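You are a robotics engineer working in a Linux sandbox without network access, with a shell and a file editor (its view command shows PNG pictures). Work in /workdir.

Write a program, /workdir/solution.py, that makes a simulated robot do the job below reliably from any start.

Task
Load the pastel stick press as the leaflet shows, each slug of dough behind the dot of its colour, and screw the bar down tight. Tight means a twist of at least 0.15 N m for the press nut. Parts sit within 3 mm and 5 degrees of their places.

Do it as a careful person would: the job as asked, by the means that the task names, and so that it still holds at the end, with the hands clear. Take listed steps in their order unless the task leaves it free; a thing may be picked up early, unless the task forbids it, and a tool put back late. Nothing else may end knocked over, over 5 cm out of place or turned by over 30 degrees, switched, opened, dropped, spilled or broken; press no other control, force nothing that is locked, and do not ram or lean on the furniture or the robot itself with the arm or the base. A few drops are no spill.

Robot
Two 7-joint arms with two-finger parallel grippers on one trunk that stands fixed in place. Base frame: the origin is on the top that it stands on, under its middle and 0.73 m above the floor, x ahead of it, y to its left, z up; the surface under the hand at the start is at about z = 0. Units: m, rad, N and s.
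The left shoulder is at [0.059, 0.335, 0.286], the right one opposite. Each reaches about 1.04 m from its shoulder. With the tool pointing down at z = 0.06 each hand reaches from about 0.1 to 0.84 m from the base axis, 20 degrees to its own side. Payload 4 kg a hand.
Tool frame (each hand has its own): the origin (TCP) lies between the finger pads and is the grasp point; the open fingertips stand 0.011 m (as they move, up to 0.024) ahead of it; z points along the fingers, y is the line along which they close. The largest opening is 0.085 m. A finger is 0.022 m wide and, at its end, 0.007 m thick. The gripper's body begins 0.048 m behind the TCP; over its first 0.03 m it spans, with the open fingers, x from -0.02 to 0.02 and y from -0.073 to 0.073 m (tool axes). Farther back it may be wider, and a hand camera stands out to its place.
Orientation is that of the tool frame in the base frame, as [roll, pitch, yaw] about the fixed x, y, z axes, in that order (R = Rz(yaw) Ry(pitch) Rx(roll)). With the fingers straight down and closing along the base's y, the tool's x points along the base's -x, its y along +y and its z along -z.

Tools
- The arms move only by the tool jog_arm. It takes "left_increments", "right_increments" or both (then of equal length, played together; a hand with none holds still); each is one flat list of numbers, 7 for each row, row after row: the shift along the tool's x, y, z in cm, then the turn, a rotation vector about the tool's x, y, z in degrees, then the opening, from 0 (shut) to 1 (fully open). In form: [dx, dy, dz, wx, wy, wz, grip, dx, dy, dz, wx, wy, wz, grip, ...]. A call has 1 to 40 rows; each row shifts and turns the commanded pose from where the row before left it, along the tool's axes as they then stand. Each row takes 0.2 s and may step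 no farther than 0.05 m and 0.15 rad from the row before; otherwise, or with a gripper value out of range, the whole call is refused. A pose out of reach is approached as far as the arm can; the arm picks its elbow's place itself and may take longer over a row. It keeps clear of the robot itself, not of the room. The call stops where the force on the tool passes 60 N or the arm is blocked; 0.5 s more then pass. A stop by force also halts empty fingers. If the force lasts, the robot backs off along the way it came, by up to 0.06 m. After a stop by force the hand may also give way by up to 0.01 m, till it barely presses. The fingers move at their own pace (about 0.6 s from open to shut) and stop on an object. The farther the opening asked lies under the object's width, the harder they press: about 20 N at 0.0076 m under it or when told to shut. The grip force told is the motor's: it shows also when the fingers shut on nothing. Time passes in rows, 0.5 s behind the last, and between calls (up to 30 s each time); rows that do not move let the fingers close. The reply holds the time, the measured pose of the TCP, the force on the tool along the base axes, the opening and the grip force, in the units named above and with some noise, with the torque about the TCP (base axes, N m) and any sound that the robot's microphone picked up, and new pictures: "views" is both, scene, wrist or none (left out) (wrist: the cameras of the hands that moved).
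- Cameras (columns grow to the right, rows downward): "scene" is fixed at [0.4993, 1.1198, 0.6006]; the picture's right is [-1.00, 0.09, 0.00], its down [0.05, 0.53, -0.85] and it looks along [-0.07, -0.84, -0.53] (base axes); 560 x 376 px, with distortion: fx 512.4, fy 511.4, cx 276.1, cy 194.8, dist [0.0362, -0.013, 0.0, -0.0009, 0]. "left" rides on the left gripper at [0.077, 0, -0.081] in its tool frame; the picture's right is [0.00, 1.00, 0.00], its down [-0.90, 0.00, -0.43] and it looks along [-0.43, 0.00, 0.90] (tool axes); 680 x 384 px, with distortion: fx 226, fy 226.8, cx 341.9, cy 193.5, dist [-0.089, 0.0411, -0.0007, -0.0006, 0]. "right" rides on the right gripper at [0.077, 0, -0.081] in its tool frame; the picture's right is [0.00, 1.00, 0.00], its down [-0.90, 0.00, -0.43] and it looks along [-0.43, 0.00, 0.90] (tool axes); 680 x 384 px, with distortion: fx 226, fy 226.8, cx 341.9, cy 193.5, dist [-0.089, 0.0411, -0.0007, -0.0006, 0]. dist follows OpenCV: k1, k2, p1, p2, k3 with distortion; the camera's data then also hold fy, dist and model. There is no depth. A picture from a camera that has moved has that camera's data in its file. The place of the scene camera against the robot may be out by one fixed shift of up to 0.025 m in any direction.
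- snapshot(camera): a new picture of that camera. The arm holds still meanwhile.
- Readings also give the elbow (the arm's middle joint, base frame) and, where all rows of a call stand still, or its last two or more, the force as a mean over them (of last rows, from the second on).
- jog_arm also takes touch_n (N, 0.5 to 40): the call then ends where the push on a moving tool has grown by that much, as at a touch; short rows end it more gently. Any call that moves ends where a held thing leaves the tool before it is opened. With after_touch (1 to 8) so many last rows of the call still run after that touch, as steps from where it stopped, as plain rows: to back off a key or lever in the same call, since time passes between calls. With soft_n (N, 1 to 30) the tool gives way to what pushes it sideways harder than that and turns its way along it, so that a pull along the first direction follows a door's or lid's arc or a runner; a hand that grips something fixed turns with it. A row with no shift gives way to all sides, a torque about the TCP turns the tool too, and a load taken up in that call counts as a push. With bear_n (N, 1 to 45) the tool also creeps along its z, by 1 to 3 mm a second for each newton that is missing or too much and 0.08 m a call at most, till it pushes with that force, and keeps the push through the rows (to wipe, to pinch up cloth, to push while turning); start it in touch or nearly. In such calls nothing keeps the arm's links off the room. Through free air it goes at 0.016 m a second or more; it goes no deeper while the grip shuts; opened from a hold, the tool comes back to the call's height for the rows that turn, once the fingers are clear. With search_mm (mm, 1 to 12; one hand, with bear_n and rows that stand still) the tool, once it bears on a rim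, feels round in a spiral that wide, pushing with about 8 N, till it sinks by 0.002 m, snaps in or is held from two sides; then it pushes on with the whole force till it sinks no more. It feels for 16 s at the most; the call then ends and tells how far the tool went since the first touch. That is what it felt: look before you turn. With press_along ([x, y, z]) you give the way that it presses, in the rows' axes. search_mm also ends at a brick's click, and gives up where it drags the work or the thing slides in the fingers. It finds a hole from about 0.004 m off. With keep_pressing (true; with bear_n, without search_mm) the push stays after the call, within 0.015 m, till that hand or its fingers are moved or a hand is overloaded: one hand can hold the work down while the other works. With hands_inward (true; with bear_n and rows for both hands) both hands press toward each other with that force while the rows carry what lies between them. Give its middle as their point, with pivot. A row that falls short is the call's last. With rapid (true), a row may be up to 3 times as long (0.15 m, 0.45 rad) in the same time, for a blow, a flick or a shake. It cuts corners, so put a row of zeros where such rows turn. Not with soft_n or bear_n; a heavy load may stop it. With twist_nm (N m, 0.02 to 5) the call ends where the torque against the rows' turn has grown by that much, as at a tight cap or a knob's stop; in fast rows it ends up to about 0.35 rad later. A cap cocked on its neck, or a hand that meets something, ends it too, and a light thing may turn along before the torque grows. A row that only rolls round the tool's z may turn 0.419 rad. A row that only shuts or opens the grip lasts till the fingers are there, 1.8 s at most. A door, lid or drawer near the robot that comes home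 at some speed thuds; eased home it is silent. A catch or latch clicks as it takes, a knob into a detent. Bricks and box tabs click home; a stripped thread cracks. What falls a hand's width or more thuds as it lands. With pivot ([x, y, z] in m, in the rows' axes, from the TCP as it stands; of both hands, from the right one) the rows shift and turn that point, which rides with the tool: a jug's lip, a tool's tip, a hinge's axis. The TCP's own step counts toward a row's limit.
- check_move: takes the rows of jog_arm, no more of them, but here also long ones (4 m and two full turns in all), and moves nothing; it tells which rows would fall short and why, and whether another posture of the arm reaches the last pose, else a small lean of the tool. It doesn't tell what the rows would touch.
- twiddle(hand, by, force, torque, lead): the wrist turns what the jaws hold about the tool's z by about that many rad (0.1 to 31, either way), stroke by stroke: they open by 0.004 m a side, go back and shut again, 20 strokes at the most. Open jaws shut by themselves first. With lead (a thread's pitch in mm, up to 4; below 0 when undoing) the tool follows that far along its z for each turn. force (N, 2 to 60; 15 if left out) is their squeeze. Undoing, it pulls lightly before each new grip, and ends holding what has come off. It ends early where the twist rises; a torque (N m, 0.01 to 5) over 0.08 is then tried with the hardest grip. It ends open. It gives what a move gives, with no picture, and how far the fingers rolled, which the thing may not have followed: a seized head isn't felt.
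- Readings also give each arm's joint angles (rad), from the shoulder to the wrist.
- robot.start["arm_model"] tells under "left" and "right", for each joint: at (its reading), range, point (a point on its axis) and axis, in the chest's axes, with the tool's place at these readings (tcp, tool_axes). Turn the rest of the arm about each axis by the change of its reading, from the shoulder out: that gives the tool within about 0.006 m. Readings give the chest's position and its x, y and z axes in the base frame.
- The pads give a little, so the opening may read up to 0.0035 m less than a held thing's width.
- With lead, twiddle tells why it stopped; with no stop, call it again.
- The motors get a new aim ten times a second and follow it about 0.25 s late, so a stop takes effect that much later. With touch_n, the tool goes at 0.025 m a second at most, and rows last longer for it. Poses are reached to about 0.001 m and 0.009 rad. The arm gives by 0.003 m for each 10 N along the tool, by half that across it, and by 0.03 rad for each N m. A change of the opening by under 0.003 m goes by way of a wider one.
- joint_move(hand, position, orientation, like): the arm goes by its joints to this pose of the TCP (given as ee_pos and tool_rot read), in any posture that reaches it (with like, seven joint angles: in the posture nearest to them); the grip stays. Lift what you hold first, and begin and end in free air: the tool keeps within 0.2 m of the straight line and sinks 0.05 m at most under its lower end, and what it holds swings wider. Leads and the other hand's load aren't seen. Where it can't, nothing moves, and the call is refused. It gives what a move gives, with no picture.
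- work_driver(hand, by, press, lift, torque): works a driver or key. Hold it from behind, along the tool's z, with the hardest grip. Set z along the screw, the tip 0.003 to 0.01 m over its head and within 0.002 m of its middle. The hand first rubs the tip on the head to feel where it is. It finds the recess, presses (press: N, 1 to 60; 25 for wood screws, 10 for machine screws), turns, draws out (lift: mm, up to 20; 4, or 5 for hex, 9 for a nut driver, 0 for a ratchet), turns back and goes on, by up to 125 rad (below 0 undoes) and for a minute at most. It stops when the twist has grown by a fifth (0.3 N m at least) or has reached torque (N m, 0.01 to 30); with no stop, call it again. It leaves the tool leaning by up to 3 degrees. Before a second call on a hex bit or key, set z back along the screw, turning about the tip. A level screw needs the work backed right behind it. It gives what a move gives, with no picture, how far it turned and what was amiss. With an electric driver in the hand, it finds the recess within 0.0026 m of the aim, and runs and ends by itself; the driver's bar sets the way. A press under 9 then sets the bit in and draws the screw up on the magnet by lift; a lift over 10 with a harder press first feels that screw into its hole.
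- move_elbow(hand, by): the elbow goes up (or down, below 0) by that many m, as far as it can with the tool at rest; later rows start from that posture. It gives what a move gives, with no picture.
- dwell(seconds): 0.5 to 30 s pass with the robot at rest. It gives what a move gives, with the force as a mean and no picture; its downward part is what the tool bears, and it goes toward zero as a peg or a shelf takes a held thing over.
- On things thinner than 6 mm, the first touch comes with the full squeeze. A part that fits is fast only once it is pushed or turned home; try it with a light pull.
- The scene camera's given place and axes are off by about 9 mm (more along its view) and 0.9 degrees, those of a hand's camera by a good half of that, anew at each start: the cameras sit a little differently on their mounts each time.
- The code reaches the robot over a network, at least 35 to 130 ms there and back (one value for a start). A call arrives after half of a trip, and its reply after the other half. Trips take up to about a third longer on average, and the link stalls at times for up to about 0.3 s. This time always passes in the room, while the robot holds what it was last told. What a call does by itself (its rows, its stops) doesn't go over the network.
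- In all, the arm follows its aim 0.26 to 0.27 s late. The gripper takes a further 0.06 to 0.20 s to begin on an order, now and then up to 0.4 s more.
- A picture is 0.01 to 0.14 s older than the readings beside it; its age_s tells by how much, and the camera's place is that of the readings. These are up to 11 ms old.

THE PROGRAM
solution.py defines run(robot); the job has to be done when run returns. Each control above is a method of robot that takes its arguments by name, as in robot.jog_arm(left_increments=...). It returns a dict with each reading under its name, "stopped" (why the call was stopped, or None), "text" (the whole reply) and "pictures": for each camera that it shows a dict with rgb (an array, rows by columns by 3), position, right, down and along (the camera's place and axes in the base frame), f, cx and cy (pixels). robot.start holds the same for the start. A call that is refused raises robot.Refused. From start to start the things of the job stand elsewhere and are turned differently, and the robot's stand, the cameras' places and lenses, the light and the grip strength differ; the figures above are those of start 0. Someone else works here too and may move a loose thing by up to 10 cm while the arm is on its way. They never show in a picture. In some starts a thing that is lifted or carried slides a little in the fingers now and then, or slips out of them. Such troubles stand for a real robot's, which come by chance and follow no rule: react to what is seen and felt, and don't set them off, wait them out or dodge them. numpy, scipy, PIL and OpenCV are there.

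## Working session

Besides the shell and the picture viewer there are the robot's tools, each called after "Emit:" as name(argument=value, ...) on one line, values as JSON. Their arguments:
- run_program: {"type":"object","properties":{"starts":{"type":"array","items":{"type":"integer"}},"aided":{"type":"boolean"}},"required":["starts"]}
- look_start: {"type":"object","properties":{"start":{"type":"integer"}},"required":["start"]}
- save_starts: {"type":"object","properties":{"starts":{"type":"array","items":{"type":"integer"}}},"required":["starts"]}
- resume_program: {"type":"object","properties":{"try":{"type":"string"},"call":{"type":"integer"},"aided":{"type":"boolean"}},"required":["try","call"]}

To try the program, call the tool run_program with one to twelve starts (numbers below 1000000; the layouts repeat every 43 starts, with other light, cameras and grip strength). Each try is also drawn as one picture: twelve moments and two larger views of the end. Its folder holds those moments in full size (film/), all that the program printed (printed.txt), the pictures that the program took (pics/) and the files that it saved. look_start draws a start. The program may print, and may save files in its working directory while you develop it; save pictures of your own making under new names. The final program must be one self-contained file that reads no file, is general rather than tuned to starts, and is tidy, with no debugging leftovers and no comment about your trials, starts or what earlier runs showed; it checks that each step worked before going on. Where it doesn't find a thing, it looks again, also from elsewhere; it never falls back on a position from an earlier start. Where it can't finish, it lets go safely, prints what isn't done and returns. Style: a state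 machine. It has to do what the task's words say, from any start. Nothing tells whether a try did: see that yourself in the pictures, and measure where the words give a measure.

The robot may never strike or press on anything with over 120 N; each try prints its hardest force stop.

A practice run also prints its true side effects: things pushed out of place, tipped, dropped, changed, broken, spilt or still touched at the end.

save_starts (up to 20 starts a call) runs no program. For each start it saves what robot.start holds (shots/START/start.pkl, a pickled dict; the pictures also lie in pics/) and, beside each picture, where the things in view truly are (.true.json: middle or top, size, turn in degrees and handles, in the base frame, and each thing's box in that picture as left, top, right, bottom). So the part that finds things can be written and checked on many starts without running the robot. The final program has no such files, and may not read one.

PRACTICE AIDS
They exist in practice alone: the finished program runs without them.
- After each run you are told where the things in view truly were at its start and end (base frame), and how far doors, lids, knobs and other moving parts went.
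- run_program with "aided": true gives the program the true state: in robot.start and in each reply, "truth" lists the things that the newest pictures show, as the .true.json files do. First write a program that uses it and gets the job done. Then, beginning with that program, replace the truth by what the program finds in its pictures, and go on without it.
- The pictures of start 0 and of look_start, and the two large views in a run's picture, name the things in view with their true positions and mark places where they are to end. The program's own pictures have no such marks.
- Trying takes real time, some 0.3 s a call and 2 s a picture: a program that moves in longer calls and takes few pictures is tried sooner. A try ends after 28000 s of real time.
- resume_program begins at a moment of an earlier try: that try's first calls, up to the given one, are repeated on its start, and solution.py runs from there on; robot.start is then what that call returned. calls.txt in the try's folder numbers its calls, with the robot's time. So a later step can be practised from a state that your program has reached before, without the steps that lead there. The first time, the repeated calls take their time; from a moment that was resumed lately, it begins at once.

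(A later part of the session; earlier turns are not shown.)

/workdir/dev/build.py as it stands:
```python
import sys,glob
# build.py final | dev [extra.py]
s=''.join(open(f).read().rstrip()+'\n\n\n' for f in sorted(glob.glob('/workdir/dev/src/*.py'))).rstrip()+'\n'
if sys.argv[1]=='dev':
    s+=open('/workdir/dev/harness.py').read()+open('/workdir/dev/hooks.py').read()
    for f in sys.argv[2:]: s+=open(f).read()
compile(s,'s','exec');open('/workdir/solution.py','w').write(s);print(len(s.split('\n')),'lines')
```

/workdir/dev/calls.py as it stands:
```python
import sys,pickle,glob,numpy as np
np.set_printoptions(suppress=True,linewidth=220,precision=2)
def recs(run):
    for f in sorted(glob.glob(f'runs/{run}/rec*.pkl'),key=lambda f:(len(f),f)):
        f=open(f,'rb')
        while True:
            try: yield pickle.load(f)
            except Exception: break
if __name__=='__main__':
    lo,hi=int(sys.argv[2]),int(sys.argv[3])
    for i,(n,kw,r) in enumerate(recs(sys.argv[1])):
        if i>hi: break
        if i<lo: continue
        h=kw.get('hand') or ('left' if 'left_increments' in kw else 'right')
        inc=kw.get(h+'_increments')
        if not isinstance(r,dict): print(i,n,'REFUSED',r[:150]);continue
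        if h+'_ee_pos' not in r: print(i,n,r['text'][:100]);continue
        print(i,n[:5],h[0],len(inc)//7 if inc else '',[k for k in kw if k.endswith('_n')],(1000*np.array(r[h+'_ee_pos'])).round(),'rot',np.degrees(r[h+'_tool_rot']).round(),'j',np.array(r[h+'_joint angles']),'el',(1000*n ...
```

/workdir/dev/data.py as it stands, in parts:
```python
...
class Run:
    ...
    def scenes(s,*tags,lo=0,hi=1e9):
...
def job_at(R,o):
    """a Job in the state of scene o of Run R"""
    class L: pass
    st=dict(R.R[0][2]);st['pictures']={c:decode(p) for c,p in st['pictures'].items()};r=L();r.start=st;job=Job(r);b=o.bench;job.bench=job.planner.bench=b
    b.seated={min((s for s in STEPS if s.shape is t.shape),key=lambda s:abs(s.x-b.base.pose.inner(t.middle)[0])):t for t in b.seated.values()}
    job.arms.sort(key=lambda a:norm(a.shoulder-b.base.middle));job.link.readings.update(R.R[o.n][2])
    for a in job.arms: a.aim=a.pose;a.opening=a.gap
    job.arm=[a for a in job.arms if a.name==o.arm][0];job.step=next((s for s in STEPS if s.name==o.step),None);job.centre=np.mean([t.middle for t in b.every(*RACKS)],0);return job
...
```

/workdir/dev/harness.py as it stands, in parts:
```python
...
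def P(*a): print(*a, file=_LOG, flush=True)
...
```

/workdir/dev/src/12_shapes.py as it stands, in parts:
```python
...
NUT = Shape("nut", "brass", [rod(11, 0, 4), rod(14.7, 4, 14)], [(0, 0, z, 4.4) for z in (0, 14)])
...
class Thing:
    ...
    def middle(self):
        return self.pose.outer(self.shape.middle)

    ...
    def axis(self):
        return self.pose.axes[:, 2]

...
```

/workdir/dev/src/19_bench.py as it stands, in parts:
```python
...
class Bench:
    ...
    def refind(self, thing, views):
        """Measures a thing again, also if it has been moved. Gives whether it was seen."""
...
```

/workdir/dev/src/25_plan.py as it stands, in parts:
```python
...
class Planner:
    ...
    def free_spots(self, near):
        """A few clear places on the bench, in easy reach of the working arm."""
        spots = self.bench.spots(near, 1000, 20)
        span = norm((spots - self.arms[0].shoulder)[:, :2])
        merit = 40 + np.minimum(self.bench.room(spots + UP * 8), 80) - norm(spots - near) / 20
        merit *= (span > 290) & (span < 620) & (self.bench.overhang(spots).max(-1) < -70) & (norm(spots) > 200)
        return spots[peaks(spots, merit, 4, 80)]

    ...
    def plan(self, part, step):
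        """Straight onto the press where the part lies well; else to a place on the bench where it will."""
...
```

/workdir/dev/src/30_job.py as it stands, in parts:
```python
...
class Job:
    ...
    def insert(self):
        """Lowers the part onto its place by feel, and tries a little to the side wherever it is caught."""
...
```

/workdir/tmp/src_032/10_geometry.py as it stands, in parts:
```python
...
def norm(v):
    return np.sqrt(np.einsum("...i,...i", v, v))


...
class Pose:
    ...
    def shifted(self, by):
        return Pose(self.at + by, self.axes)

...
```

```bash
cd /workdir && cat dev/data.py && cat dev/ed.py && cat tmp/drop3.py && cat dev/src/19_bench.py
```

```text
from lib import *
SETS=[f'013_start{s}' for s in(2,3,11,13,16,36)]+[f'017_start{s}' for s in(44,50,61,63,25,82,24,48,58,75,78,43)]
class D:
    def __init__(s,name):
        s.name=name;s.lenses={};s.all=[];log=open(f'/workdir/runs/{name}/log.txt').read().split('\n')
        nb,np_=[int([l for l in log if l.startswith(k)][0].split()[-1]) for k in('# base views','# parts')]
        for i,(n,kw,r) in enumerate(records(name)):
            if i==0:
                s.start=r;s.T=r['truth'];b=[t for t in s.T if 'base' in t['name']][0];s.B=level_pose(*(1000*vec(*b['centre'][:2])),0,b['yaw']*DEG);s.arm='left' if s.B.at[1]>0 else 'right'
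            for c,v in zip(r['pictures'],views_of(r,s.lenses)): v.n=i;v.cam=c;v.truth=r.get('truth');s.all.append(v)
        s.first=[v for v in s.all if v.n==0];m=[v for v in s.all if v.cam==s.arm and v.n]
        s.survey=[v for v in m if v.n<=nb][:12];s.base=[v for v in m if nb<v.n<=np_];s.close=[v for v in m if v.n>np_]
    def true(s,k,T=None): return np.array([t['centre'] for t in T or s.T if k in t['name']])*1000

def DC(n):
    d=D(n);e,at,ax=pickle.load(open('/workdir/tmp/cal.pkl','rb'))[n];d.lenses[d.arm].error=e;d.B=Pose(at,ax);return d
def rgb(M):
    g=M[...,0]-(M[...,1]+M[...,2])/3;return 150*np.exp(np.dstack([g+M[...,1],g,g+M[...,2]]).clip(-9,3))
ALL=[BASE,PLATE,BAR,LEAFLET,*RACKS,TUBE,RAMMER,NUT,*SLUGS]
def world(n):
    T,ax,lo,hi=pickle.load(open(f'/workdir/tmp/w_{n}.pkl','rb'));b=Bench([vec(59,335,286),vec(59,-335,286)]);b.frame=Pose(vec(0,0,0),ax);b.low,b.high=lo,hi
    b.things=[Thing(ALL[i],Pose(at,a),s) for i,at,a,s in T];return b
def overlay(v,things,scale=1,col=(255,0,255)):
    im=cv2.resize(v.rgb,None,fx=scale,fy=scale,interpolation=cv2.INTER_CUBIC)
    for t in things:
        e=visible_edges(t,v,things)
        for p in (v.pixels(t.pose.outer(e[:,:3]))+.5)*scale-.5:
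            x,y=np.rint(p).astype(int);im[y,x]=col
    return im
def crop(v,things,c,r=40,scale=3):
    im=cv2.copyMakeBorder(overlay(v,things,scale),*[r*scale]*4,0);x,y=np.rint(np.clip(v.pixels(c),0,v.rgb.shape[1::-1])*scale).astype(int);return im[y:y+2*r*scale,x:x+2*r*scale]
class Run:
    def __init__(s,name):
        s.name=name;s.R=list(records(name));s.S=[];f=open(f'/workdir/runs/{name}/snap.pkl','rb')
        while True:
            try: s.S.append(pickle.load(f))
            except Exception: break
    def view(s,n,arm,lens,load=None):
        r=s.R[n][2];v=View(decode(r['pictures'][arm]),lens,tool_of(r,arm),1000*r[arm+'_finger_gap'],load);v.n=n;v.truth=r.get('truth');return v
    def scenes(s,*tags,lo=0,hi=1e9):
        import types
        mk=lambda t:t and Thing(ALL[t[0]],Pose(t[1],t[2]),t[3])
        for d in s.S:
            if d['tag'] not in tags or not d['views'] or not lo<=d['views'][-1][0]<=min(hi,len(s.R)-1): continue
            o=types.SimpleNamespace(**d);o.lens=Lens(d['lens']);o.views=[s.view(n,o.arm,o.lens,mk(l)) for n,l in d['views']]
            b=o.bench=Bench([vec(59,335,286),vec(59,-335,286)]);b.frame=Pose(vec(0,0,0),o.outline[0]);b.low,b.high=o.outline[1:];b.things=[mk(t) for t in d['things']]
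            b.seated={i:t for i,(t,x) in enumerate(zip(b.things,o.seated)) if x}
            o.part=b.things[o.index] if o.index is not None else mk(o.part);o.load=mk(o.load);o.n=o.views[-1].n
            yield o
def terr(v,shape,mid):
    T=[1000*vec(*t['centre']) for t in v.truth or [] if shape.name.split()[-1] in t['name']]
    return mid-min(T,key=lambda t:norm(t-mid)) if T else np.full(3,np.nan)
def job_of(n):
    class L: pass
    st=next(records(n))[2];st['pictures']={c:decode(p) for c,p in st['pictures'].items()};R=L();R.start=st;job=Job(R);b=world(n);job.bench=job.planner.bench=b
    job.arms.sort(key=lambda a:norm(a.shoulder-b.base.middle));job.arms[1].aim=job.arms[1].home;return job
def job_at(R,o):
    """a Job in the state of scene o of Run R"""
    class L: pass
    st=dict(R.R[0][2]);st['pictures']={c:decode(p) for c,p in st['pictures'].items()};r=L();r.start=st;job=Job(r);b=o.bench;job.bench=job.planner.bench=b
    b.seated={min((s for s in STEPS if s.shape is t.shape),key=lambda s:abs(s.x-b.base.pose.inner(t.middle)[0])):t for t in b.seated.values()}
    job.arms.sort(key=lambda a:norm(a.shoulder-b.base.middle));job.link.readings.update(R.R[o.n][2])
    for a in job.arms: a.aim=a.pose;a.opening=a.gap
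    job.arm=[a for a in job.arms if a.name==o.arm][0];job.step=next((s for s in STEPS if s.name==o.step),None);job.centre=np.mean([t.middle for t in b.every(*RACKS)],0);return job
def why(P,arm,pose,gap,ignore=(),load=None,least=3):
    b=P.bench;c,r=arm.balls([pose],gap,load);c=c[0];out=[]
    for t in b.besides(*ignore)+b.fixtures:
        d=t.distance(c)-r
        if t.shape is PEDESTAL: d[-12:]=99
        if d.min()<least: out.append((t.shape.name,round(d.min()),pose.inner(c[d.argmin()]).round().tolist()))
    d=(P.leeway()-b.overhang(c)).min(-1)[:-12]-r[:-12]
    if d.min()<least: out.append(('wall',round(d.min())))
    if (c[:,2]<r+.5).any(): out.append('floor')
    return round(P.clearance(arm,[pose],gap,load,ignore)[0]),out
def pic(run,n,cam,lens,gap=FULL_GAP):
    """a View from the saved pictures of a final-build run"""
    import json
    f=f'/workdir/runs/{run}/pics/{n:03d}_{cam}';d=json.load(open(f+'.json'));d['rgb']=cv2.imread(f+'.png')[...,::-1].copy()
    if cam=='scene': return View(d,lens)
    v=View(d,lens,Pose(1000*vec(*d['position']),Rotation.from_matrix(np.array([d['right'],d['down'],d['along']]).T).as_matrix())@CAMERA_MOUNT.inverse(),gap);v.n=n;return v
def pics(run,cam,lo,hi,lens,gap=FULL_GAP):
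    import os
    return [pic(run,n,cam,lens,gap) for n in range(lo,hi+1) if os.path.exists(f'/workdir/runs/{run}/pics/{n:03d}_{cam}.png')]
def first_survey(n):
    """calibrated views of the first survey of any run since 021, the start views, and a bench with the base"""
    if os.path.exists(f'/workdir/runs/{n}/snap.pkl'):
        R=Run(n);o=next(R.scenes('stock'));return o.views,views_of(R.R[0][2],{}),o.bench
    cam=max(('left','right'),key=lambda c:len(glob.glob(f'/workdir/runs/{n}/pics/*_{c}.png')));L=Lens()
    first=[pic(n,0,c,Lens()) for c in('scene','left','right')];b=Bench([vec(59,335,286),vec(59,-335,286)]);c=b.trace_outline(first)
    V=pics(n,cam,1,45,L)[:12];b.calibrate(L,V,c);return [v.renewed() for v in V],first,b
import glob
def _p(f): return glob.glob('/workdir/dev/src/'+f+'*')[0] if f[0].isdigit() else f
def sub(f,a,b):
    p=_p(f);s=open(p).read();assert s.count(a)==1,(f,s.count(a),a);open(p,'w').write(s.replace(a,b))
def between(f,a,b,new):
    p=_p(f);s=open(p).read();assert s.count(a)==1,(f,s.count(a),a);i=s.index(a);j=s.index(b,i+1) if b else len(s);open(p,'w').write(s[:i]+new+s[j:])
# forced drops like the natural ones, on many steps (dev only)
_LIMIT=3000
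_CH={'tub':.25,'ram':.35,'nut':.7,'gui':1,'bar':.6}
_trav=Job.travel;_done=set()
def _travel(s,goal,look=False):
    a=s.arm;R=_G['rec'];rng=_G.setdefault('rng',np.random.default_rng(int(R.start['pictures']['scene']['rgb'].sum())))
    if a.load and not s.plan.staged and s.step not in _done:
        _done.add(s.step);k=int(rng.integers(7,16))
        if rng.random()<_CH.get(s.step.name[:3],.3) and _time.time()-R.t0<_LIMIT:
            rows=paced(a.aim,s.planner.route(a,goal),ease=2.0);k=min(k,len(rows)-1)
            rr=a.rows((rows+rows[-1:]*4)[:k+4])[:40]
            for _,row in rr[k:]: row[6]=min(1,(s.plan.width+8)/FULL_GAP)
            s.link.call('jog_arm',views='none',**a.increments(rr));a.aim=a.pose;a.set_opening(a.opening)
            P('   FORCED DROP',s.step.name,k,len(rows),a.pose.at);s.check_hold()
    return _trav(s,goal,look)
Job.travel=_travel
def _stock(s,r,v,*a):
    T={}
    for x in v: T.update({tuple(t['centre']):t['name'] for t in x.truth or [] if t['name'].split()[-1] in('tube','slug','rammer')})
    P('   unexplained truth',[(n,c) for c,n in T.items() if all(norm(t.middle-1000*vec(*c))>8 for t in s.things)])
_after(Bench,'take_stock',_stock)
_after(Arm,'view',lambda s,r:setattr(r,'truth',_G['rec'].truth))
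_after(View,'renewed',lambda s,r:setattr(r,'truth',s.truth))
_ch=Job.choose
def _choose(s):
    if norm(s.bench.base.pose.at-vec(315,406,0))<6: s.steps=[x for x in s.steps if x.shape is PLATE]
    return State.RETIRE if _time.time()-_G['rec'].t0>_LIMIT+1200 else _ch(s)
Job.choose=_choose
MOST_TRIES=8
Job.screw=lambda s:State.RETIRE
# ---------------------------------------------------------------- what is known of the bench

SURELY, WELL, CLEARLY, FAINTLY = 0.55, 0.48, 0.43, 0.24        # scores at which a thing counts as seen
FLAT_STOCK = [([BASE], 1), ([LEAFLET], 1), (RACKS, 3), ([BAR], 1), ([PLATE], 1)]
ROUND_STOCK = [(slug, 1) for slug in SLUGS] + [(NUT, 2), (RAMMER, 5), (TUBE, 5)]


def ranked(things):
    return sorted(things, key=lambda thing: -thing.score)


def bunching(lengths):
    """Grows as more of the lengths are alike."""
    counts = np.bincount((lengths - lengths.min()).astype(int))
    return np.sum(np.convolve(counts, np.hanning(15)) ** 2)


class Bench:
    """The bench top and the things on it."""

    def __init__(self, shoulders):
        self.fixtures = [Thing(TRUNK, level_pose(0, 0))] + [Thing(PEDESTAL, level_pose(*at[:2])) for at in shoulders]
        self.frame = level_pose(0, 0)
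        self.low, self.high = vec(-2000, -2000), vec(2000, 2000)
        self.things = []
        self.seated = {}               # for each step that is done, its part on the press
        self.phantoms = []             # places where a closer look showed nothing

    def every(self, *shapes):
        return [thing for thing in self.things if thing.shape in shapes]

    def loose(self, *shapes):
        return [thing for thing in self.every(*shapes) if thing not in self.seated.values()]

    def besides(self, *things):
        return [thing for thing in self.things if thing not in things]

    @property
    def base(self):
        for base in self.every(BASE):
            return base
        raise Trouble("the press base is not in view")

    @property
    def complete(self):
        """Whether every one of the parts has shown well."""
        stock = [*ROUND_STOCK, (BAR, 1), (PLATE, 1)]
        return all(sum(thing.score > WELL for thing in self.every(shape)) == count for shape, count in stock)

    def overhang(self, points):
        """How far points lie beyond each of the bench's four sides."""
        local = self.frame.inner(points)[..., :2]
        return np.concatenate([local - self.high, self.low - local], -1)

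    def trace_outline(self, views):
        """Finds the bench's sides, and gives the middle of the racks on it."""
        chart = Chart(views, vec(400, 0, 0), 2000, 5)
        labels, count = ndimage.label(ndimage.binary_opening(likeness(chart.tones, "bench") > 0.5, iterations=2))
        if not count:
            raise Trouble("the bench is not in view")
        sizes = np.bincount(labels.ravel())[1:]
        top = ndimage.binary_fill_holes(np.isin(labels, 1 + np.flatnonzero(sizes > sizes.max() / 4)))
        rim = ndimage.binary_dilation(top) & ~ndimage.binary_erosion(top)
        yaw = np.angle(np.sum((chart.grain[rim] @ (1, 1j)) ** 2)) / 4
        self.frame = max((level_pose(0, 0, 0, yaw + off) for off in np.linspace(-5, 5, 41) * DEG),
                         key=lambda frame: sum(map(bunching, frame.inner(chart.points[rim]).T[:2])))
        local = self.frame.inner(chart.points[top])[:, :2]
        self.low, self.high = local.min(0), local.max(0)
        wood = ndimage.binary_opening(likeness(chart.tones, "wood") > 0.5, iterations=2)
        wood &= self.overhang(chart.points).max(-1) < -20
        return chart.points[wood if wood.any() else top].mean(0)

    def before_leaflet(self, points, by=0.0):
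        """Which of the points are neither in the leaflet's print nor behind it."""
        for leaflet in self.every(LEAFLET):
            along, _, before = leaflet.pose.inner(points).T
            return (before > by) | (np.abs(along) > LEAFLET.length / 2)
        return True

    def spots(self, centre, size, step):
        """Points on the bench top in a square about centre, but for those behind the leaflet."""
        span = np.arange(-size / 2, size / 2 + 1, step)
        spots = (at_height(centre, 0) + np.stack(np.meshgrid(span, span, [0.0]), -1)).reshape(-1, 3)
        return spots[self.before_leaflet(spots) & (self.overhang(spots).max(-1) < 10)]

    def ground(self, points):
        """The height on which a thing would rest at each of the points."""
        heights = np.zeros(points.shape[:-1])
        for thing in self.every(BASE, PLATE, BAR, *RACKS):
            local = np.abs(thing.pose.inner(points))
            over = (local[..., 0] < thing.shape.length / 2) & (local[..., 1] < thing.shape.width / 2)
            heights = np.maximum(heights, over * (thing.pose.at[2] + thing.shape.solids[0, 6]))
        return heights

    def room(self, points, *ignore):
        """The distance from each point to the nearest thing; nothing off the bench."""
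        nearest = np.min([thing.distance(points) for thing in self.besides(*ignore) + self.fixtures], 0)
        return nearest * (self.overhang(points).max(-1) < 10)

    def resting_places(self, shape, centre, size, toppled):
        """Middles and axes with which a round part could rest in a square about centre."""
        spots = self.spots(centre, size, 3 + toppled + (not shape.clear))
        holes = np.reshape([hole for rack in self.every(*RACKS) for hole in rack.pose.outer(RACK_HOLES)
                            if np.abs(hole - centre)[:2].max() < size / 2 + 10 and shape is not NUT], (-1, 3))
        firm = spots[norm((spots[:, None] - holes)[..., :2]).min(1, initial=99) > 10]
        standing = np.vstack([firm + np.outer(self.ground(firm), UP), holes]) + UP * shape.height / 2
        middles, axes = [], []
        for axis in (UP, -UP)[:1 + shape.headed]:
            middles.append(standing)
            axes.append(np.tile(axis, (len(standing), 1)))
        along, slopes = np.linspace(-0.49, 0.49, 7)[:, None] * shape.height, vec(0, -1, 1, -2, 2, -3, 3, -4, 4) / 8
        for direction in heading(np.arange(0, 360 if shape.headed else 180, 18) * DEG) if toppled else ():
            props = self.ground(spots + along[..., None] * direction) + shape.radius(along + shape.height / 2)
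            heights = np.array([(props - slope * along).max(0) for slope in slopes])
            middles.append(spots + np.outer(heights.min(0), UP))
            axes.append(unit(direction + np.outer(slopes[heights.argmin(0)], UP)))
        return np.vstack(middles), np.vstack(axes)

    def shortlist(self, shape, middles, axes, views, count, brief):
        """Those of the places that are free and look most like the shape, with their scores."""
        scores = np.zeros(len(middles))
        for batch in np.array_split(np.arange(len(middles)), 1 + len(middles) // 4000):
            if len(batch := batch[self.room(middles[batch]) > 4]):
                looks = resemblance(shape, middles[batch], axes[batch], views, brief=brief)
                scores[batch] = looks * self.credit(middles[batch])
        best = np.argsort(-scores)[:count]
        return middles[best], axes[best], scores[best]

    def round_candidates(self, shape, views, centre, size, toppled=False):
        """Round parts of this shape that show near centre and are not yet known, the likeliest first."""
        middles, axes = self.resting_places(shape, centre, size, toppled)
        middles, axes, _ = self.shortlist(shape, middles, axes, views, 3000 + len(middles) // 20, True)
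        middles, axes, scores = self.shortlist(shape, middles, axes, views, 2000, False)
        best = peaks(np.c_[middles, 25 * axes], scores, (3 + int(size / 120)) * (1 + (toppled or shape.headed)), 20)
        found = climb(shape, middles[best], axes[best], views, self.every(LEAFLET), toppled) if best else []
        for thing in found:
            thing.score *= self.credit(thing.middle)
        return ranked(thing for thing in found if self.has_room_for(thing))

    def credit(self, places):
        """Less than 1 where a closer look or a grasp has already shown nothing."""
        return 0.8 ** sum(norm(places - phantom) < 15 for phantom in self.phantoms)

    def discard(self, thing):
        self.things.remove(thing)
        self.phantoms.append(thing.middle)

    def has_room_for(self, thing):
        core = thing.balls[:, :3]
        return core[:, 2].min() > -4 and all(np.mean(other.distance(core) < 0) < 0.2 for other in self.things)

    @staticmethod
    def flat_candidates(shapes, views, chart, count):
        """Flat things of these like shapes that show on the chart and are not yet known, the likeliest first."""
        found = []
        for guess in flat_guesses(shapes[0], chart, count):
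            for shape in shapes:
                for yaw in (0, PI) if shape in RACKS else (0,):
                    thing = Thing(shape, guess.pose @ level_pose(0, 0, 0, yaw))
                    fit([thing], views, play=3 * LEVEL_PLAY, reach=6)
                    thing.score = outline_match(thing, views) * guess.score ** 0.3
                    found.append(thing)
        return ranked(found)

    def chart(self, views, centre, size):
        """A chart of the bench top alone."""
        chart = Chart(views, centre, size, 3)
        chart.shown &= self.overhang(chart.points).max(-1) < -15
        return chart

    def fallen_lines(self, shape, views, centre, size):
        """Middles and directions for the plate or the bar: where its edge shows, and where its colour does."""
        edge = Shape(shape.name, shape.colour, [block(shape.length, shape.height, 0, shape.width)])
        guesses = flat_guesses(edge, self.chart(views, at_height(centre, edge.height + 2), size), 8)
        lines = [(guess.middle, guess.pose.axes[:, 0]) for guess in guesses if self.before_leaflet(guess.middle, 20)]
        points = np.vstack([self.spots(centre, size, 6) + UP * z for z in range(6, 140, 8)])
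        points = points[(points[:, 2] < 50) & (self.overhang(points).max(-1) < -60) | (self.base.distance(points) < 130)]
        cloud, _, scores = self.shortlist(shape, points, 0 * points, views, 1500, True)
        return lines[:2] + lines_through(cloud, scores ** 3, shape.length, 2)

    def fallen_candidates(self, shape, views, centre, size, guesses):
        """Poses in which the plate or the bar may lie aslant or on edge, near the guesses or elsewhere."""
        found, lines = [], [(guess.middle + UP * 7, guess.pose.axes[:, 0]) for guess in guesses]
        for middle, along in lines + self.fallen_lines(shape, views, centre, size):
            side = unit(np.cross(UP, along))
            for roll in np.arange(4) * PI / 4:
                axes = turn(along * roll) @ np.array([along, side, np.cross(along, side)]).T
                thing = Thing(shape, Pose(middle - axes @ shape.middle, axes))
                for reach in (10, 6, 4):
                    fit([thing], views, self.seated.values(), FALLEN_PLAY, axes, reach=reach)
                thing.score = 0.85 * outline_match(thing, views, self.things)
                found.append(thing)
        return ranked(filter(self.carries, found))

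    def carries(self, thing):
        """Whether the thing rests on the bench or on something there, and is not a picture on the leaflet."""
        core = thing.balls[:, :3]
        gap = min([core[:, 2].min()] + [other.distance(core).min() for other in self.things])
        return gap < 20 and self.before_leaflet(thing.middle, 8) and self.overhang(thing.middle).max() < 0

    def on_press(self, thing):
        """Whether some of a loose thing is over the press base."""
        return self.base.distance(thing.balls[:, :3] * (1, 1, 0) + UP * DECK / 2).min() < 0

    def adopt(self, candidates, count, least=FAINTLY):
        """Takes up to count of the best candidates as real, where no other thing is."""
        full = len(self.things) + count
        for thing in ranked(candidates):
            if len(self.things) < full and thing.score >= least and self.has_room_for(thing):
                self.things.append(thing)

    def take_stock(self, views, centre, size):
        """Looks in a square about centre for every thing that is not known."""
        chart = self.chart(views, at_height(centre, 12), size)
        for shapes, count in FLAT_STOCK:
            if missing := count - len(self.every(*shapes)):
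                candidates = self.flat_candidates(shapes, views, chart, count + 2)
                if shapes[0] in (PLATE, BAR) and not any(thing.score > 0.6 for thing in candidates):
                    candidates += self.fallen_candidates(shapes[0], views, centre, size, candidates[:1])
                self.adopt(candidates, missing, 0.33)
        del chart
        for shape, count in ROUND_STOCK:
            candidates = []
            for toppled, least in ((False, SURELY), (True, FAINTLY)):
                if missing := count - len(self.every(shape)):
                    doubt = 0.82 if toppled and shape is RAMMER else 1     # glare and print often look like one
                    candidates += [replace(thing, score=doubt * thing.score)
                                   for thing in self.round_candidates(shape, views, centre, size, toppled)]
                    self.adopt(candidates, missing, least)
        for nut in self.loose(NUT):
            if nut.axis[2] < -0.9:         # which side is up shows only from close by
                nut.pose = level_pose(*nut.middle - NUT.middle)

    def examine(self, shape, views, centre, size, toppled):
        """Like round_candidates, but for close views: each part is fitted, and its outline counts too."""
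        found = self.round_candidates(shape, views, centre, size, toppled)
        for thing in found:
            if not shape.clear:
                fit([thing], views, self.things, LOOSE_PLAY if toppled else LEVEL_PLAY, reach=3)
                thing.score = np.sqrt(thing.score * max(outline_match(thing, views, self.things), 0))
        return ranked(thing for thing in found if self.has_room_for(thing))

    def sightings(self, thing, views):
        """Where the views show a thing that is left out of the known ones: at its place, then ever farther off."""
        shape, place = thing.shape, thing.middle
        if shape.round:
            standing = self.examine(shape, views, place, 32, False)
            if thing.upright:
                yield [other for other in standing if other.score > SURELY]
            yield standing + self.examine(shape, views, place, 48, True)
            for toppled in (False, True):
                yield [other for other in self.examine(shape, views, place, 240, toppled) if other.score > CLEARLY]
        else:
            yield self.fitted([copy(thing)], views)
            yield self.fitted(self.flat_candidates([shape], views, Chart(views, at_height(place, 12), 520), 2), views)
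            if shape in (PLATE, BAR):
                yield self.fallen_candidates(shape, views, place, 420, [thing])

    def fitted(self, things, views):
        for thing in things:
            level = thing.pose.at[2] == 0
            fit([thing], views, self.things, LEVEL_PLAY if level else LOOSE_PLAY)
            thing.score = 0.85 * outline_match(thing, views, self.things)
        return list(filter(self.carries, things))

    def refind(self, thing, views):
        """Measures a thing again, also if it has been moved. Gives whether it was seen."""
        self.things.remove(thing)
        found = []
        for more in self.sightings(thing, views):
            found = ranked(found + more)
            if found and found[0].score > (SURELY if thing.shape in (PLATE, BAR) else CLEARLY):
                break
        self.things.append(thing)
        if not found or found[0].score < FAINTLY:
            return False
        for part in self.seated.values() if thing.shape is BASE else ():
            part.pose = found[0].pose @ thing.pose.inverse() @ part.pose
        thing.pose, thing.score = found[0].pose, max(found[0].score, thing.score)
        return True

    def calibrate(self, lens, views, centre):
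        """Learns how a camera sits on its hand from the base, which must show in one place in all its views."""
        for base in flat_guesses(BASE, Chart(views, at_height(centre, DECK), 1100, 3), 4):
            lens.error = np.zeros(9)
            if [fit([base], views, lens=lens, reach=reach) for reach in (10, 8, 6, 4)][-1] > 0.6:
                self.things = [base]
                return
        lens.error = np.zeros(9)
        raise Trouble("the press base is not in view")

    def read_dots(self, views):
        """The slugs in the order of the coloured dots on the base."""
        dots = self.base.pose.outer(np.array([patch(6, 6, DOT_Y) + (x, 0, DECK) for x in SLOTS]))
        matches = [sum(view.cover(dots) * likeness(sample(view.tones, view.pixels(dots)), slug.colour)
                       for view in views)
                   for slug in SLUGS]
        return [SLUGS[i] for i in linear_sum_assignment(np.mean(matches, -1).T, maximize=True)[1]]

    def shows(self, thing, views):
        """Whether the views show the thing just where it is thought to be."""
        least = 0.35 if thing.shape.clear else 0.42 if thing.shape.round else 0.6
        return outline_match(thing, views, self.things) > least

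    def check_seat(self, step, views):
        """Notes and gives whether the views show the step's part in its place on the press."""
        self.things = self.besides(self.seated.pop(step, None))
        heights = np.linspace(NUT_SEAT, NUT_START, 3) if step.shape is NUT else [step.seat]
        parts = [Thing(step.shape, self.base.pose @ level_pose(step.x, 0, height)) for height in heights]
        for part in parts:
            if step.shape is NUT:
                fit([part], views, self.things, THREADED_PLAY)
            part.score = outline_match(part, views, self.things)
        part = ranked(parts)[0]
        if step.shape in SLUGS:
            top = part.pose.outer(patch(6, 6) + UP * step.shape.height)
            part.score = min(likeness(sample(view.tones, view.pixels(top)), step.shape.colour).mean()
                             + (view.cover(top).min() == 0) for view in views) * (part.score > 0.2)
        if part.score > (0.42 if step.shape is NUT else 0.3):
            self.things.append(part)
            self.seated[step] = part
        return step in self.seated
```

```bash
cd /workdir && cat dev/src/00_head.py dev/src/13_steps.py dev/src/20_arm.py
```

```text
"""Loads the pastel stick press as its leaflet shows and screws the bar down.

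Order: mould tubes on the studs, guide plate, slugs behind their dots, rammers, bar, nuts.
Lengths are in mm and angles in rad, except where the robot's controls are called.
"""
from collections import Counter
from contextlib import suppress
from copy import copy
from dataclasses import dataclass, field, replace
from enum import Enum, auto
from functools import cached_property, lru_cache
from itertools import product

import cv2
import numpy as np
from scipy import ndimage
from scipy.optimize import linear_sum_assignment
from scipy.spatial.transform import Rotation

PI = np.pi
DEG = PI / 180
UP = np.array([0.0, 0.0, 1.0])
CORNERS = ((1, 1), (-1, 1), (-1, -1), (1, -1))


class Trouble(Exception):
    """A step did not work out."""

# ---------------------------------------------------------------- the steps of the leaflet

@dataclass(frozen=True)
class Step:
    """One part to go onto the press. Heights are those of the part's foot."""
    name: str
    shape: Shape
    x: float
    mouth: float       # where it first meets the press
    release: float     # where the hand lets go
    seat: float        # where it comes to rest


RAMMER_SEAT = STUD_TOP + SLUGS[0].height
BAR_SEAT = RAMMER_SEAT + RAMMER.height
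TUBE_TOP, NUT_START, NUT_SEAT = DECK + TUBE.height, POST_TOP - 6, BAR_SEAT + BAR.height
NUT_STEPS = [Step(f"nut {i + 1}", NUT, x, POST_TOP, NUT_START, NUT_START) for i, x in enumerate(POSTS)]


def leaflet_steps(slugs):
    """All steps in their order, with these slugs from the first stud to the last."""
    return ([Step(f"tube {i + 1}", TUBE, x, STUD_TOP, DECK, DECK) for i, x in enumerate(SLOTS)]
            + [Step(PLATE.name, PLATE, 0, POST_TOP, COLLAR_TOP, COLLAR_TOP)]
            + [Step(slug.name, slug, x, TUBE_TOP, TUBE_TOP - 15, STUD_TOP) for slug, x in zip(slugs, SLOTS)]
            + [Step(f"rammer {i + 1}", RAMMER, x, TUBE_TOP, RAMMER_SEAT, RAMMER_SEAT) for i, x in enumerate(SLOTS)]
            + [Step(BAR.name, BAR, 0, POST_TOP, BAR_SEAT, BAR_SEAT)] + NUT_STEPS)


# ---------------------------------------------------------------- the arms

UPPER_ARM, FOREARM, WRIST_TO_TCP = 421.0, 314.3, 309.5
REACH_MIN, REACH_MAX = 255.0, 724.0       # shoulder to wrist
SWING_RADIUS = 265.0                      # the wrist passes its own shoulder at least this far off
JOINT_ROOM = vec(2.0, 2.1, 1, 2.6, 1.25, 1.95, 2.8)       # how far each joint is let turn


class Arm:
    """One arm: its readings, the pose it was last told, and what it can reach."""

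    def __init__(self, link, name):
        self.link, self.name = link, name
        model = link.robot.start["arm_model"][name]
        chest = vec(*link.robot.start["chest position"])
        self.shoulder = 1000 * (chest + vec(*model["point"][0][:2], model["point"][1][2]))
        self.mirror = -np.sign(model["axis"][0][2])
        self.aim = self.pose
        self.home = self.folded(bearing(self.aim.at - self.shoulder))
        self.opening = self.gap
        self.lens, self.calibrated = Lens(), False
        self.first_view = View(link.pictures[name], self.lens, self.pose, self.gap)
        self.load = None               # what the hand holds, in the tool frame
        self.stops = []                # the poses that it has travelled to

    def reading(self, key):
        return self.link.readings[f"{self.name}_{key}"]

    @property
    def pose(self):
        return Pose(1000 * vec(*self.reading("ee_pos")),
                    Rotation.from_euler("xyz", self.reading("tool_rot")).as_matrix())

    @property
    def gap(self):
        return 1000 * self.reading("finger_gap")

    # -- reach

    @staticmethod
    def wrist(pose):
        return pose.at - WRIST_TO_TCP * pose.axes[:, 2]

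    def elbow(self, pose):
        """Where the elbow is when it stands upright over the line to the wrist."""
        span = self.wrist(pose) - self.shoulder
        length = np.clip(norm(span), 150.0, UPPER_ARM + FOREARM - 0.1)
        along = (length ** 2 + UPPER_ARM ** 2 - FOREARM ** 2) / (2 * length)
        ahead = unit(span)
        return self.shoulder + along * ahead + np.sqrt(UPPER_ARM ** 2 - along ** 2) * unit(UP - ahead[2] * ahead)

    def posture(self, pose):
        """The joint angles that reach pose with the elbow upright."""
        wrist, elbow = self.wrist(pose), self.elbow(pose)
        azimuth = bearing(wrist - self.shoulder)
        upper, fore = (np.arctan2(v @ heading(azimuth), v[2]) for v in (elbow - self.shoulder, wrist - elbow))
        fore = upper + (fore - upper) % (2 * PI)
        rest = (yawed(azimuth) @ turn(vec(0, fore, 0))).T @ pose.axes
        twist = wrap(np.arctan2(rest[1, 2], rest[0, 2]), PI)
        rest = yawed(-twist) @ rest
        bend = np.arctan2(rest[0, 2], rest[2, 2])
        roll = bearing((turn(vec(0, -bend, 0)) @ rest)[:, 0])
        m = self.mirror
        return vec(-m * azimuth, upper, 0, fore - upper, -m * twist, bend, m * wrap(roll - PI))

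    def reaches(self, pose):
        if not REACH_MIN <= norm(self.wrist(pose) - self.shoulder) <= REACH_MAX:
            return False
        joints = np.abs(self.posture(pose))
        return bool(np.all(joints < JOINT_ROOM))

    def drawn_in(self, pose):
        """The pose, shifted level toward the shoulder and stood more upright as far as is needed to reach it."""
        for _ in range(50):
            span = self.wrist(pose) - self.shoulder
            inward = -heading(bearing(span))
            pose = pose.shifted(inward * max(0, norm(span[:2]) - np.sqrt(REACH_MAX ** 2 - span[2] ** 2)))
            if abs(self.posture(pose)[5]) < JOINT_ROOM[5]:
                break
            pose = Pose(pose.at + 3 * inward, turn(-0.04 * lean_and_yaw(pose.axes)[0]) @ pose.axes)
        return pose

    def folded(self, azimuth, radius=200):
        """A pose high up and close to the shoulder."""
        return Pose(at_height(self.shoulder + radius * heading(azimuth), 420), tool_axes(azimuth + PI))

    def swing(self, start, end):
        """Poses from start to end that pass round the shoulder and keep off the last joint's stop."""
        ends = []
        for pose in (start, end):
            wrist = self.wrist(pose) - self.shoulder
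            lean, yaw = lean_and_yaw(pose.axes)
            roll = -self.mirror * self.posture(pose)[6]
            facing = roll + wrap(yaw - bearing(wrist) - PI - roll)
            ends.append(np.r_[wrist, yawed(-bearing(wrist)) @ lean, facing, min(norm(wrist[:2]), SWING_RADIUS)])
        fine = []
        for share in np.linspace(0, 1, 3 + int(norm(end.at - start.at) / 15 + 8 * abs(ends[1][6] - ends[0][6])))[1:-1]:
            mix = ends[0] + share * (ends[1] - ends[0])
            azimuth = bearing(mix[:3])
            wrist = heading(azimuth) * max(norm(mix[:2]), mix[7]) + UP * mix[2]
            axes = yawed(azimuth) @ turn(mix[3:6]) @ tool_axes(mix[6] + PI)
            fine.append(Pose(self.shoulder + wrist + WRIST_TO_TCP * axes[:, 2], axes))
        return fine + [end]

    def balls(self, poses, gap, load=None):
        """For each pose, the centres of balls that fill the arm, the hand and its load; and their radii."""
        hand = hand_balls(round(gap))
        hand = hand + np.outer(np.clip(-0.06 * hand[:, 2], 0, 8), (0, 0, 0, 1))
        hand = np.vstack([hand, load.balls]) if load else hand
        limbs = [np.linspace([self.wrist(pose), self.shoulder], self.elbow(pose), 7)[1:] for pose in poses]
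        centres = [np.vstack([pose.outer(hand[:, :3]), *limb]) for pose, limb in zip(poses, limbs)]
        return np.array(centres), np.r_[hand[:, 3], np.full(12, 50.0)]

    # -- moves

    def rows(self, path):
        rows, last = [], self.aim
        for goal in path:
            for pose in straight(last, goal, 49.0, 0.148):
                step = last.inverse() @ pose
                grip = np.clip(self.opening / FULL_GAP, 0, 1)
                rows.append((pose, [*(step.at / 10), *(turn_of(step.axes) / DEG), grip]))
                last = pose
        return rows

    def increments(self, rows):
        return {f"{self.name}_increments": [float(value) for _, row in rows for value in row]}

    def follow(self, path, look=False, **options):
        """Moves along the poses. Gives whether a touch ended the move; any other stop is a Trouble."""
        rows = self.rows(path)
        for first in range(0, len(rows), 40):
            batch = rows[first:first + 40]
            views = "wrist" if look and first + 40 >= len(rows) else "none"
            reply = self.link.call("jog_arm", views=views, **self.increments(batch), **options)
            fault = reply["stopped"] or next((text for key, text in reply.items() if "out of reach" in key), None)
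            settled = len(batch) > 3 and norm(batch[-1][0].at - batch[-3][0].at) < 11
            self.aim = self.pose if fault or "soft_n" in options else batch[-1][0].toward(self.pose, 0.5 * settled)
            if fault and "as was asked" in fault:
                return True
            if fault:
                raise Trouble(f"the {self.name} arm stopped: {fault}")
        return False

    def move(self, pose, pace=44.0, ease=2.0, **options):
        return self.follow(paced(self.aim, [pose], pace, min(pace, ease)), **options)

    def can_move(self, pose):
        reply = self.link.call("check_move", **self.increments(self.rows([pose])))
        return not any("fall short" in key for key in reply)

    def set_opening(self, gap):
        self.opening = gap
        self.follow([self.aim] * 2)

    def twiddle(self, angle, squeeze, torque, lead):
        """Turns what is between the fingers. Gives how far, and whether the twist has risen to the torque."""
        reply = self.link.call("twiddle", hand=self.name, by=angle, force=squeeze, torque=torque, lead=lead)
        self.aim = self.pose
        return abs(reply.get("fingers rolled", 0)), "rose to the torque" in (reply["stopped"] or "")

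    def view(self):
        """The picture that came with the last move, or a new one."""
        if self.name not in self.link.pictures:
            self.follow([self.aim], look=True)
        return View(self.link.pictures[self.name], self.lens, self.pose, self.gap, copy(self.load))

    @property
    def askew(self):
        """Whether the elbow has wandered from upright."""
        return (norm(1000 * vec(*self.reading("elbow")) - self.elbow(self.aim)) > 90
                or np.abs(self.posture(self.aim) - self.reading("joint angles"))[4:].max() > 0.3)

    def repose(self, pose):
        """Goes through free air to the pose by the joints, with the elbow upright. Gives whether it could."""
        with suppress(Trouble):
            self.link.call("joint_move", hand=self.name, position=list(pose.at / 1000), like=list(self.posture(pose)),
                           orientation=list(Rotation.from_matrix(pose.axes).as_euler("xyz")))
            self.aim = self.pose
            return True
        return False

    def straighten(self):
        """Brings the elbow back upright: where the hand is, or else a little way toward the folded pose."""
        folded = self.folded(bearing(self.wrist(self.aim) - self.shoulder))
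        way = [self.aim, *self.swing(self.aim, folded)]
        return any(self.repose(pose) for pose in way[::1 + len(way) // 4] + [folded] if self.reaches(pose))


class Link:
    """The robot's controls, with the newest readings and pictures."""

    def __init__(self, robot):
        self.robot = robot
        self.readings = dict(robot.start)
        self.pictures = robot.start["pictures"]

    def call(self, control, **arguments):
        try:
            reply = getattr(self.robot, control)(**arguments)
        except self.robot.Refused as refusal:
            raise Trouble(f"{control} was refused: {refusal}") from refusal
        self.readings.update(reply)
        self.pictures = reply.get("pictures", {})
        return reply
```

```bash
cd /workdir && cat > tmp/n1.py <<'E'
import sys,time;sys.path.insert(0,'dev')
from data import *
R=Run('033_start8')
for o in R.scenes('refind',lo=700):
    if o.part is None or o.part.shape is not NUT: continue
    job=job_at(R,o);P=job.planner;b=job.bench
    nut=o.part
    print(o.n,nut.middle.round(),nut.axis.round(2),nut in b.things)
    if nut in b.things: b.refind(nut,o.views)
    print(nut.middle.round(),nut.axis.round(2),job.arms[0].name)
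    t=time.time();pl=P.plan(nut,job.step);print(pl and (pl.cost,pl.arm.name,pl.goal.at.round(),pl.goal.axes[:,2].round(2)),time.time()-t)
    print(P.free_spots(nut.middle).round())
    break
E
python3 dev/build.py dev >/dev/null; python3 tmp/n1.py
```

```text
723 [292. 478.   7.] [0. 0. 1.] True
[292. 477.   7.] [ 0.  0. -1.] left
(np.float64(121.66523733604436), 'right', array([346., 557.,  25.]), array([0.47, 0.81, 0.34])) 1.0473737716674805
[[352. 557.   0.]
 [272. 577.   0.]
 [332. 637.   0.]
 [412. 617.   0.]]
```

```bash
cd /workdir && cat >> tmp/n1.py <<'E'
old=nut.pose
for spot in P.free_spots(nut.middle):
    nut.pose=old.shifted((spot-old.at)*(1,1,0))
    pl=P.plan(nut,job.step);print(spot,norm((spot-job.arms[0].shoulder)[:2]),pl and (pl.cost,pl.arm.name,pl.goal.at.round(),pl.goal.axes[:,2].round(2)))
nut.pose=old
E
python3 tmp/n1.py; grep -n "" runs/033_start8/log.txt | tail -60 | cut -c1-200
```

```text
723 [292. 478.   7.] [0. 0. 1.] True
[292. 477.   7.] [ 0.  0. -1.] left
(np.float64(121.66523733604436), 'right', array([346., 557.,  25.]), array([0.47, 0.81, 0.34])) 1.360048532485962
[[352. 557.   0.]
 [272. 577.   0.]
 [332. 637.   0.]
 [412. 617.   0.]]
[352.43 556.64   0.  ] 369.91899993281106 None
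[272.43 576.64   0.  ] 325.4416297282766 (np.float64(116.47916448440259), 'right', array([306., 497.,  25.]), array([0.47, 0.81, 0.34]))
[332.43 636.64   0.  ] 410.1093173655987 (np.float64(81.26531561923166), 'left', array([326., 537.,  25.]), array([-0.66, -0.66,  0.34]))
[412.43 616.64   0.  ] 454.221822836785 (np.float64(82.26624747930957), 'left', array([326., 557.,  25.]), array([-0.47, -0.81,  0.34]))
712:   refind nut True [292.1 476.5   7. ] 0.65 
713:!!! [765] locate nut 2: the nut needs another approach
714:[765 2356s r1971] RECOVER nut 2
715:[766 2359s r1972] CHOOSE 
716:[766 2359s r1974] LOCATE nut 2
717:   refind nut False [292.1 476.5   7. ] 0.65 
718:!!! [768] locate nut 2: the nut is not where it was seen
719:[768 2370s r1979] RECOVER nut 2
720:[769 2373s r1980] INSPECT nut 2
721:   refind press base True [427.8 442.   67. ] 0.68 err[-0.2 -0.  -0. ]
722:   seat nut 1 4 0.57 [-112.1    0.3  127.6]
723:   seat nut 2 4 False False
724:[776 2402s r1993] SURVEY nut 2
725:   refind leaflet True [577.8 195.8 134.6] 0.66 
726:   unexplained truth []
727:     press base [427.8 442.   67. ] 0.68  err[-0.2 -0.  -0. ]
728:     leaflet [577.8 195.8 134.6] 0.66 [-0.5  0.7  0.5] 
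729:     rack [663.9 532.7   6. ] 0.62  
730:     rack [325.1 218.8  10. ] 0.6  
731:     rack [602.  615.3   6. ] 0.6  
732:     nut [291.  478.1   6.4] 0.45  
733:    lens [-1.8 -0.3 -4.1 -2.3  0.2  4.  -0.2 -1.1  0.2] [-480.7 -485.4] [947.9 311. ]
734:[790 2449s r2030] CHOOSE 
735:[790 2449s r2030] LOCATE nut 2
736:   refind nut True [292.1 477.5   7. ] 0.58 
737:!!! [793] locate nut 2: the nut needs another approach
738:[793 2471s r2039] RECOVER nut 2
739:[794 2474s r2040] CHOOSE 
740:[794 2474s r2042] LOCATE nut 2
741:   refind nut False [292.1 477.5   7. ] 0.58 
742:!!! [796] locate nut 2: the nut is not where it was seen
743:[796 2485s r2047] RECOVER nut 2
744:[797 2488s r2048] INSPECT nut 2
745:   refind press base True [428.  441.9  67. ] 0.68 err[ 0.  -0.1 -0. ]
746:   seat nut 1 4 0.59 [-111.9   -0.1  127.9]
747:   seat nut 2 4 False False
748:[803 2514s r2060] SURVEY nut 2
749:   refind leaflet True [577.9 195.8 134.6] 0.66 
750:   unexplained truth []
751:     press base [428.  441.9  67. ] 0.68  err[ 0.  -0.1 -0. ]
752:     leaflet [577.9 195.8 134.6] 0.66 [-0.5  0.7  0.5] 
753:     rack [325.1 218.8  10. ] 0.6  
754:     rack [663.8 533.    6. ] 0.6  
755:     rack [601.9 615.5   6. ] 0.57  
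756:     nut [292.5 477.3   7.9] 0.33 [-0.3 -0.3 -0.9] 
757:    lens [-1.8 -0.3 -4.1 -2.3  0.2  4.  -0.2 -1.1  0.2] [-480.7 -485.4] [947.9 311. ]
758:[818 2564s r2100] CHOOSE 
759:[818 2564s r2100] SEARCH nut 2
760:   refind nut True [292. 477.   3.] 0.51 
761:[822 2595s r2114] CHOOSE 
762:[822 2595s r2114] LOCATE nut 2
763:   refind nut True [292.2 476.9   7.9] 0.54 
764:!!! [827] locate nut 2: the nut needs another approach
765:[827 2613s r2124] RECOVER nut 2
766:[828 2616s r2125] CHOOSE 
767:[828 2616s r2127] LOCATE nut 2
768:   refind nut True [292.1 477.6   6.1] 0.54 
769:!!! [830] locate nut 2: the nut needs another approach
770:[830 2626s r2132] RETIRE nut 2
771:END 831 2629.3 2133
```

```bash
cd /workdir && grep -n "" runs/033_start8/log.txt | sed -n 640,712p | grep -v "rack \[\|lens\|leaflet\|press base" | cut -c1-200; python3 dev/calls.py 033_start8 760 769
```

```text
640:   seat nut 1 2 0.64 [-111.7   -0.   127.8]
641:   seat nut 2 4 False False
642:[668 1992s r1762] SURVEY nut 1
644:   unexplained truth []
650:     nut [314.8 446.1   7. ] 0.57  
652:[685 2046s r1798] CHOOSE 
653:[685 2046s r1798] LOCATE nut 2
654:   refind nut True [314.9 445.    7. ] 0.71 
655:   plan left [314.9 445.   26.7] pitch 0 open 43.4 cost 10 
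656:[688 2066s r1807] PICK nut 2
657:   touch False [ 1.4  0.6 -0.1] foot None F [0.0, -0.6, -0.1]
658:   held gap 30.9 [-0.5 -0.  26.7] 
659:[694 2076s r1812] INSERT nut 2
660:  [695 jog_arm] ['heard: thud']
661:   FORCED DROP nut 2 8 14 [345.8 362.5 184.2]
662:!!! [696] insert nut 2: the nut has left the fingers
663:[696 2080s r1814] RECOVER nut 2
664:[698 2083s r1815] INSPECT nut 2
666:   seat nut 1 4 0.56 [-112.1    0.3  127.7]
667:   seat nut 2 4 False False
668:[703 2104s r1826] SURVEY nut 2
670:   unexplained truth []
676:     nut [291.8 478.1   7. ] 0.59  
678:[719 2161s r1859] CHOOSE 
679:[719 2161s r1859] LOCATE nut 2
680:   refind nut True [292.4 476.6   7. ] 0.73 
681:!!! [723] locate nut 2: the nut needs another approach
682:[723 2184s r1870] RECOVER nut 2
683:[724 2186s r1871] CHOOSE 
684:[724 2186s r1872] LOCATE nut 2
685:   plan right [286.5 465.   24.4] pitch 56 open 53.4 cost 122 STAGED
686:[725 2194s r1875] CALIBRATE nut 2
688:[734 2225s r1895] CHOOSE 
689:[734 2225s r1896] LOCATE nut 2
690:   refind nut False [292.4 476.6   7. ] 0.73 
691:!!! [735] locate nut 2: the nut is not where it was seen
692:[735 2234s r1900] RECOVER nut 2
693:[736 2236s r1901] INSPECT nut 2
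695:   seat nut 1 4 0.58 [-112.3    0.2  127.5]
696:   seat nut 2 4 False False
697:[742 2263s r1914] SURVEY nut 2
699:   unexplained truth []
705:     nut [291.1 478.6   6.4] 0.58 [-0.3 -0.4 -0.8] 
707:[756 2308s r1948] CHOOSE 
708:[756 2308s r1949] SEARCH nut 2
709:   refind nut True [292.3 477.1   3.3] 0.65 
710:[760 2338s r1962] CHOOSE 
711:[760 2338s r1962] LOCATE nut 2
712:   refind nut True [292.1 476.5   7. ] 0.65 
760 jog_a l 19 [] [274. 481. 119.] rot [180.  -0. 173.] j [ 0.44  0.68  1.58  2.39 -0.86  0.97 -1.3 ] el [307. 230. 610.] gap 85 F [-1. -0.  1.]  
761 jog_a l 7 [] [274. 481. 260.] rot [180.   0. 173.] j [ 0.77  0.59  2.07  2.1  -0.52  1.38 -1.54] el [241. 174. 634.] gap 85 F [-0. -1.  2.]  
762 joint l  [] [274. 481. 260.] rot [-180.   -0.  173.] j [-0.57 -0.05  0.04  2.07  0.    1.12 -2.4 ] el [ 39. 324. 706.] gap 85 F [0. 1. 1.]  
763 jog_a l 12 [] [252. 320. 126.] rot [180.  -4. 146.] j [-0.18  0.13 -0.3   2.48  0.12  0.61 -2.77] el [107. 343. 706.] gap 60 F [ 0. -1.  0.]  
764 jog_a l 12 [] [247. 508. 145.] rot [180.  -4. 146.] j [-0.76  0.17 -0.07  2.31  0.12  0.69 -1.95] el [106. 383. 701.] gap 60 F [-0.  0. -0.]  
765 jog_a l 12 [] [426. 570. 128.] rot [180.  -4. 146.] j [-0.6   0.54 -0.09  1.78  0.14  0.86 -2.12] el [232. 454. 647.] gap 60 F [ 0.  1. -0.]  
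766 jog_a l 5 [] [425. 570. 200.] rot [180.  -4. 146.] j [-0.62  0.43 -0.12  1.68  0.13  1.07 -2.09] el [202. 435. 667.] gap 60 F [ 0. -0.  0.]  
767 jog_a l 26 [] [453. 261. 420.] rot [-180.    0.  -10.] j [-0.39  0.29 -0.81  1.24  0.22  1.69 -0.2 ] el [166. 380. 690.] gap 60 F [0. 0. 0.]  
768 jog_a r 20 [] [396. 264. 120.] rot [-180.  -39.   63.] j [ 0.95  0.74 -0.13  1.69  0.7   0.05 -0.61] el [226. -99. 597.] gap 60 F [ 0.  1. -0.]  
769 jog_a r 6 [] [396. 263. 200.] rot [-180.  -39.   63.] j [ 0.8   0.64 -0.38  1.61  0.64  0.29 -0.49] el [ 237. -156.  626.] gap 60 F [-0. -0.  0.]  
```

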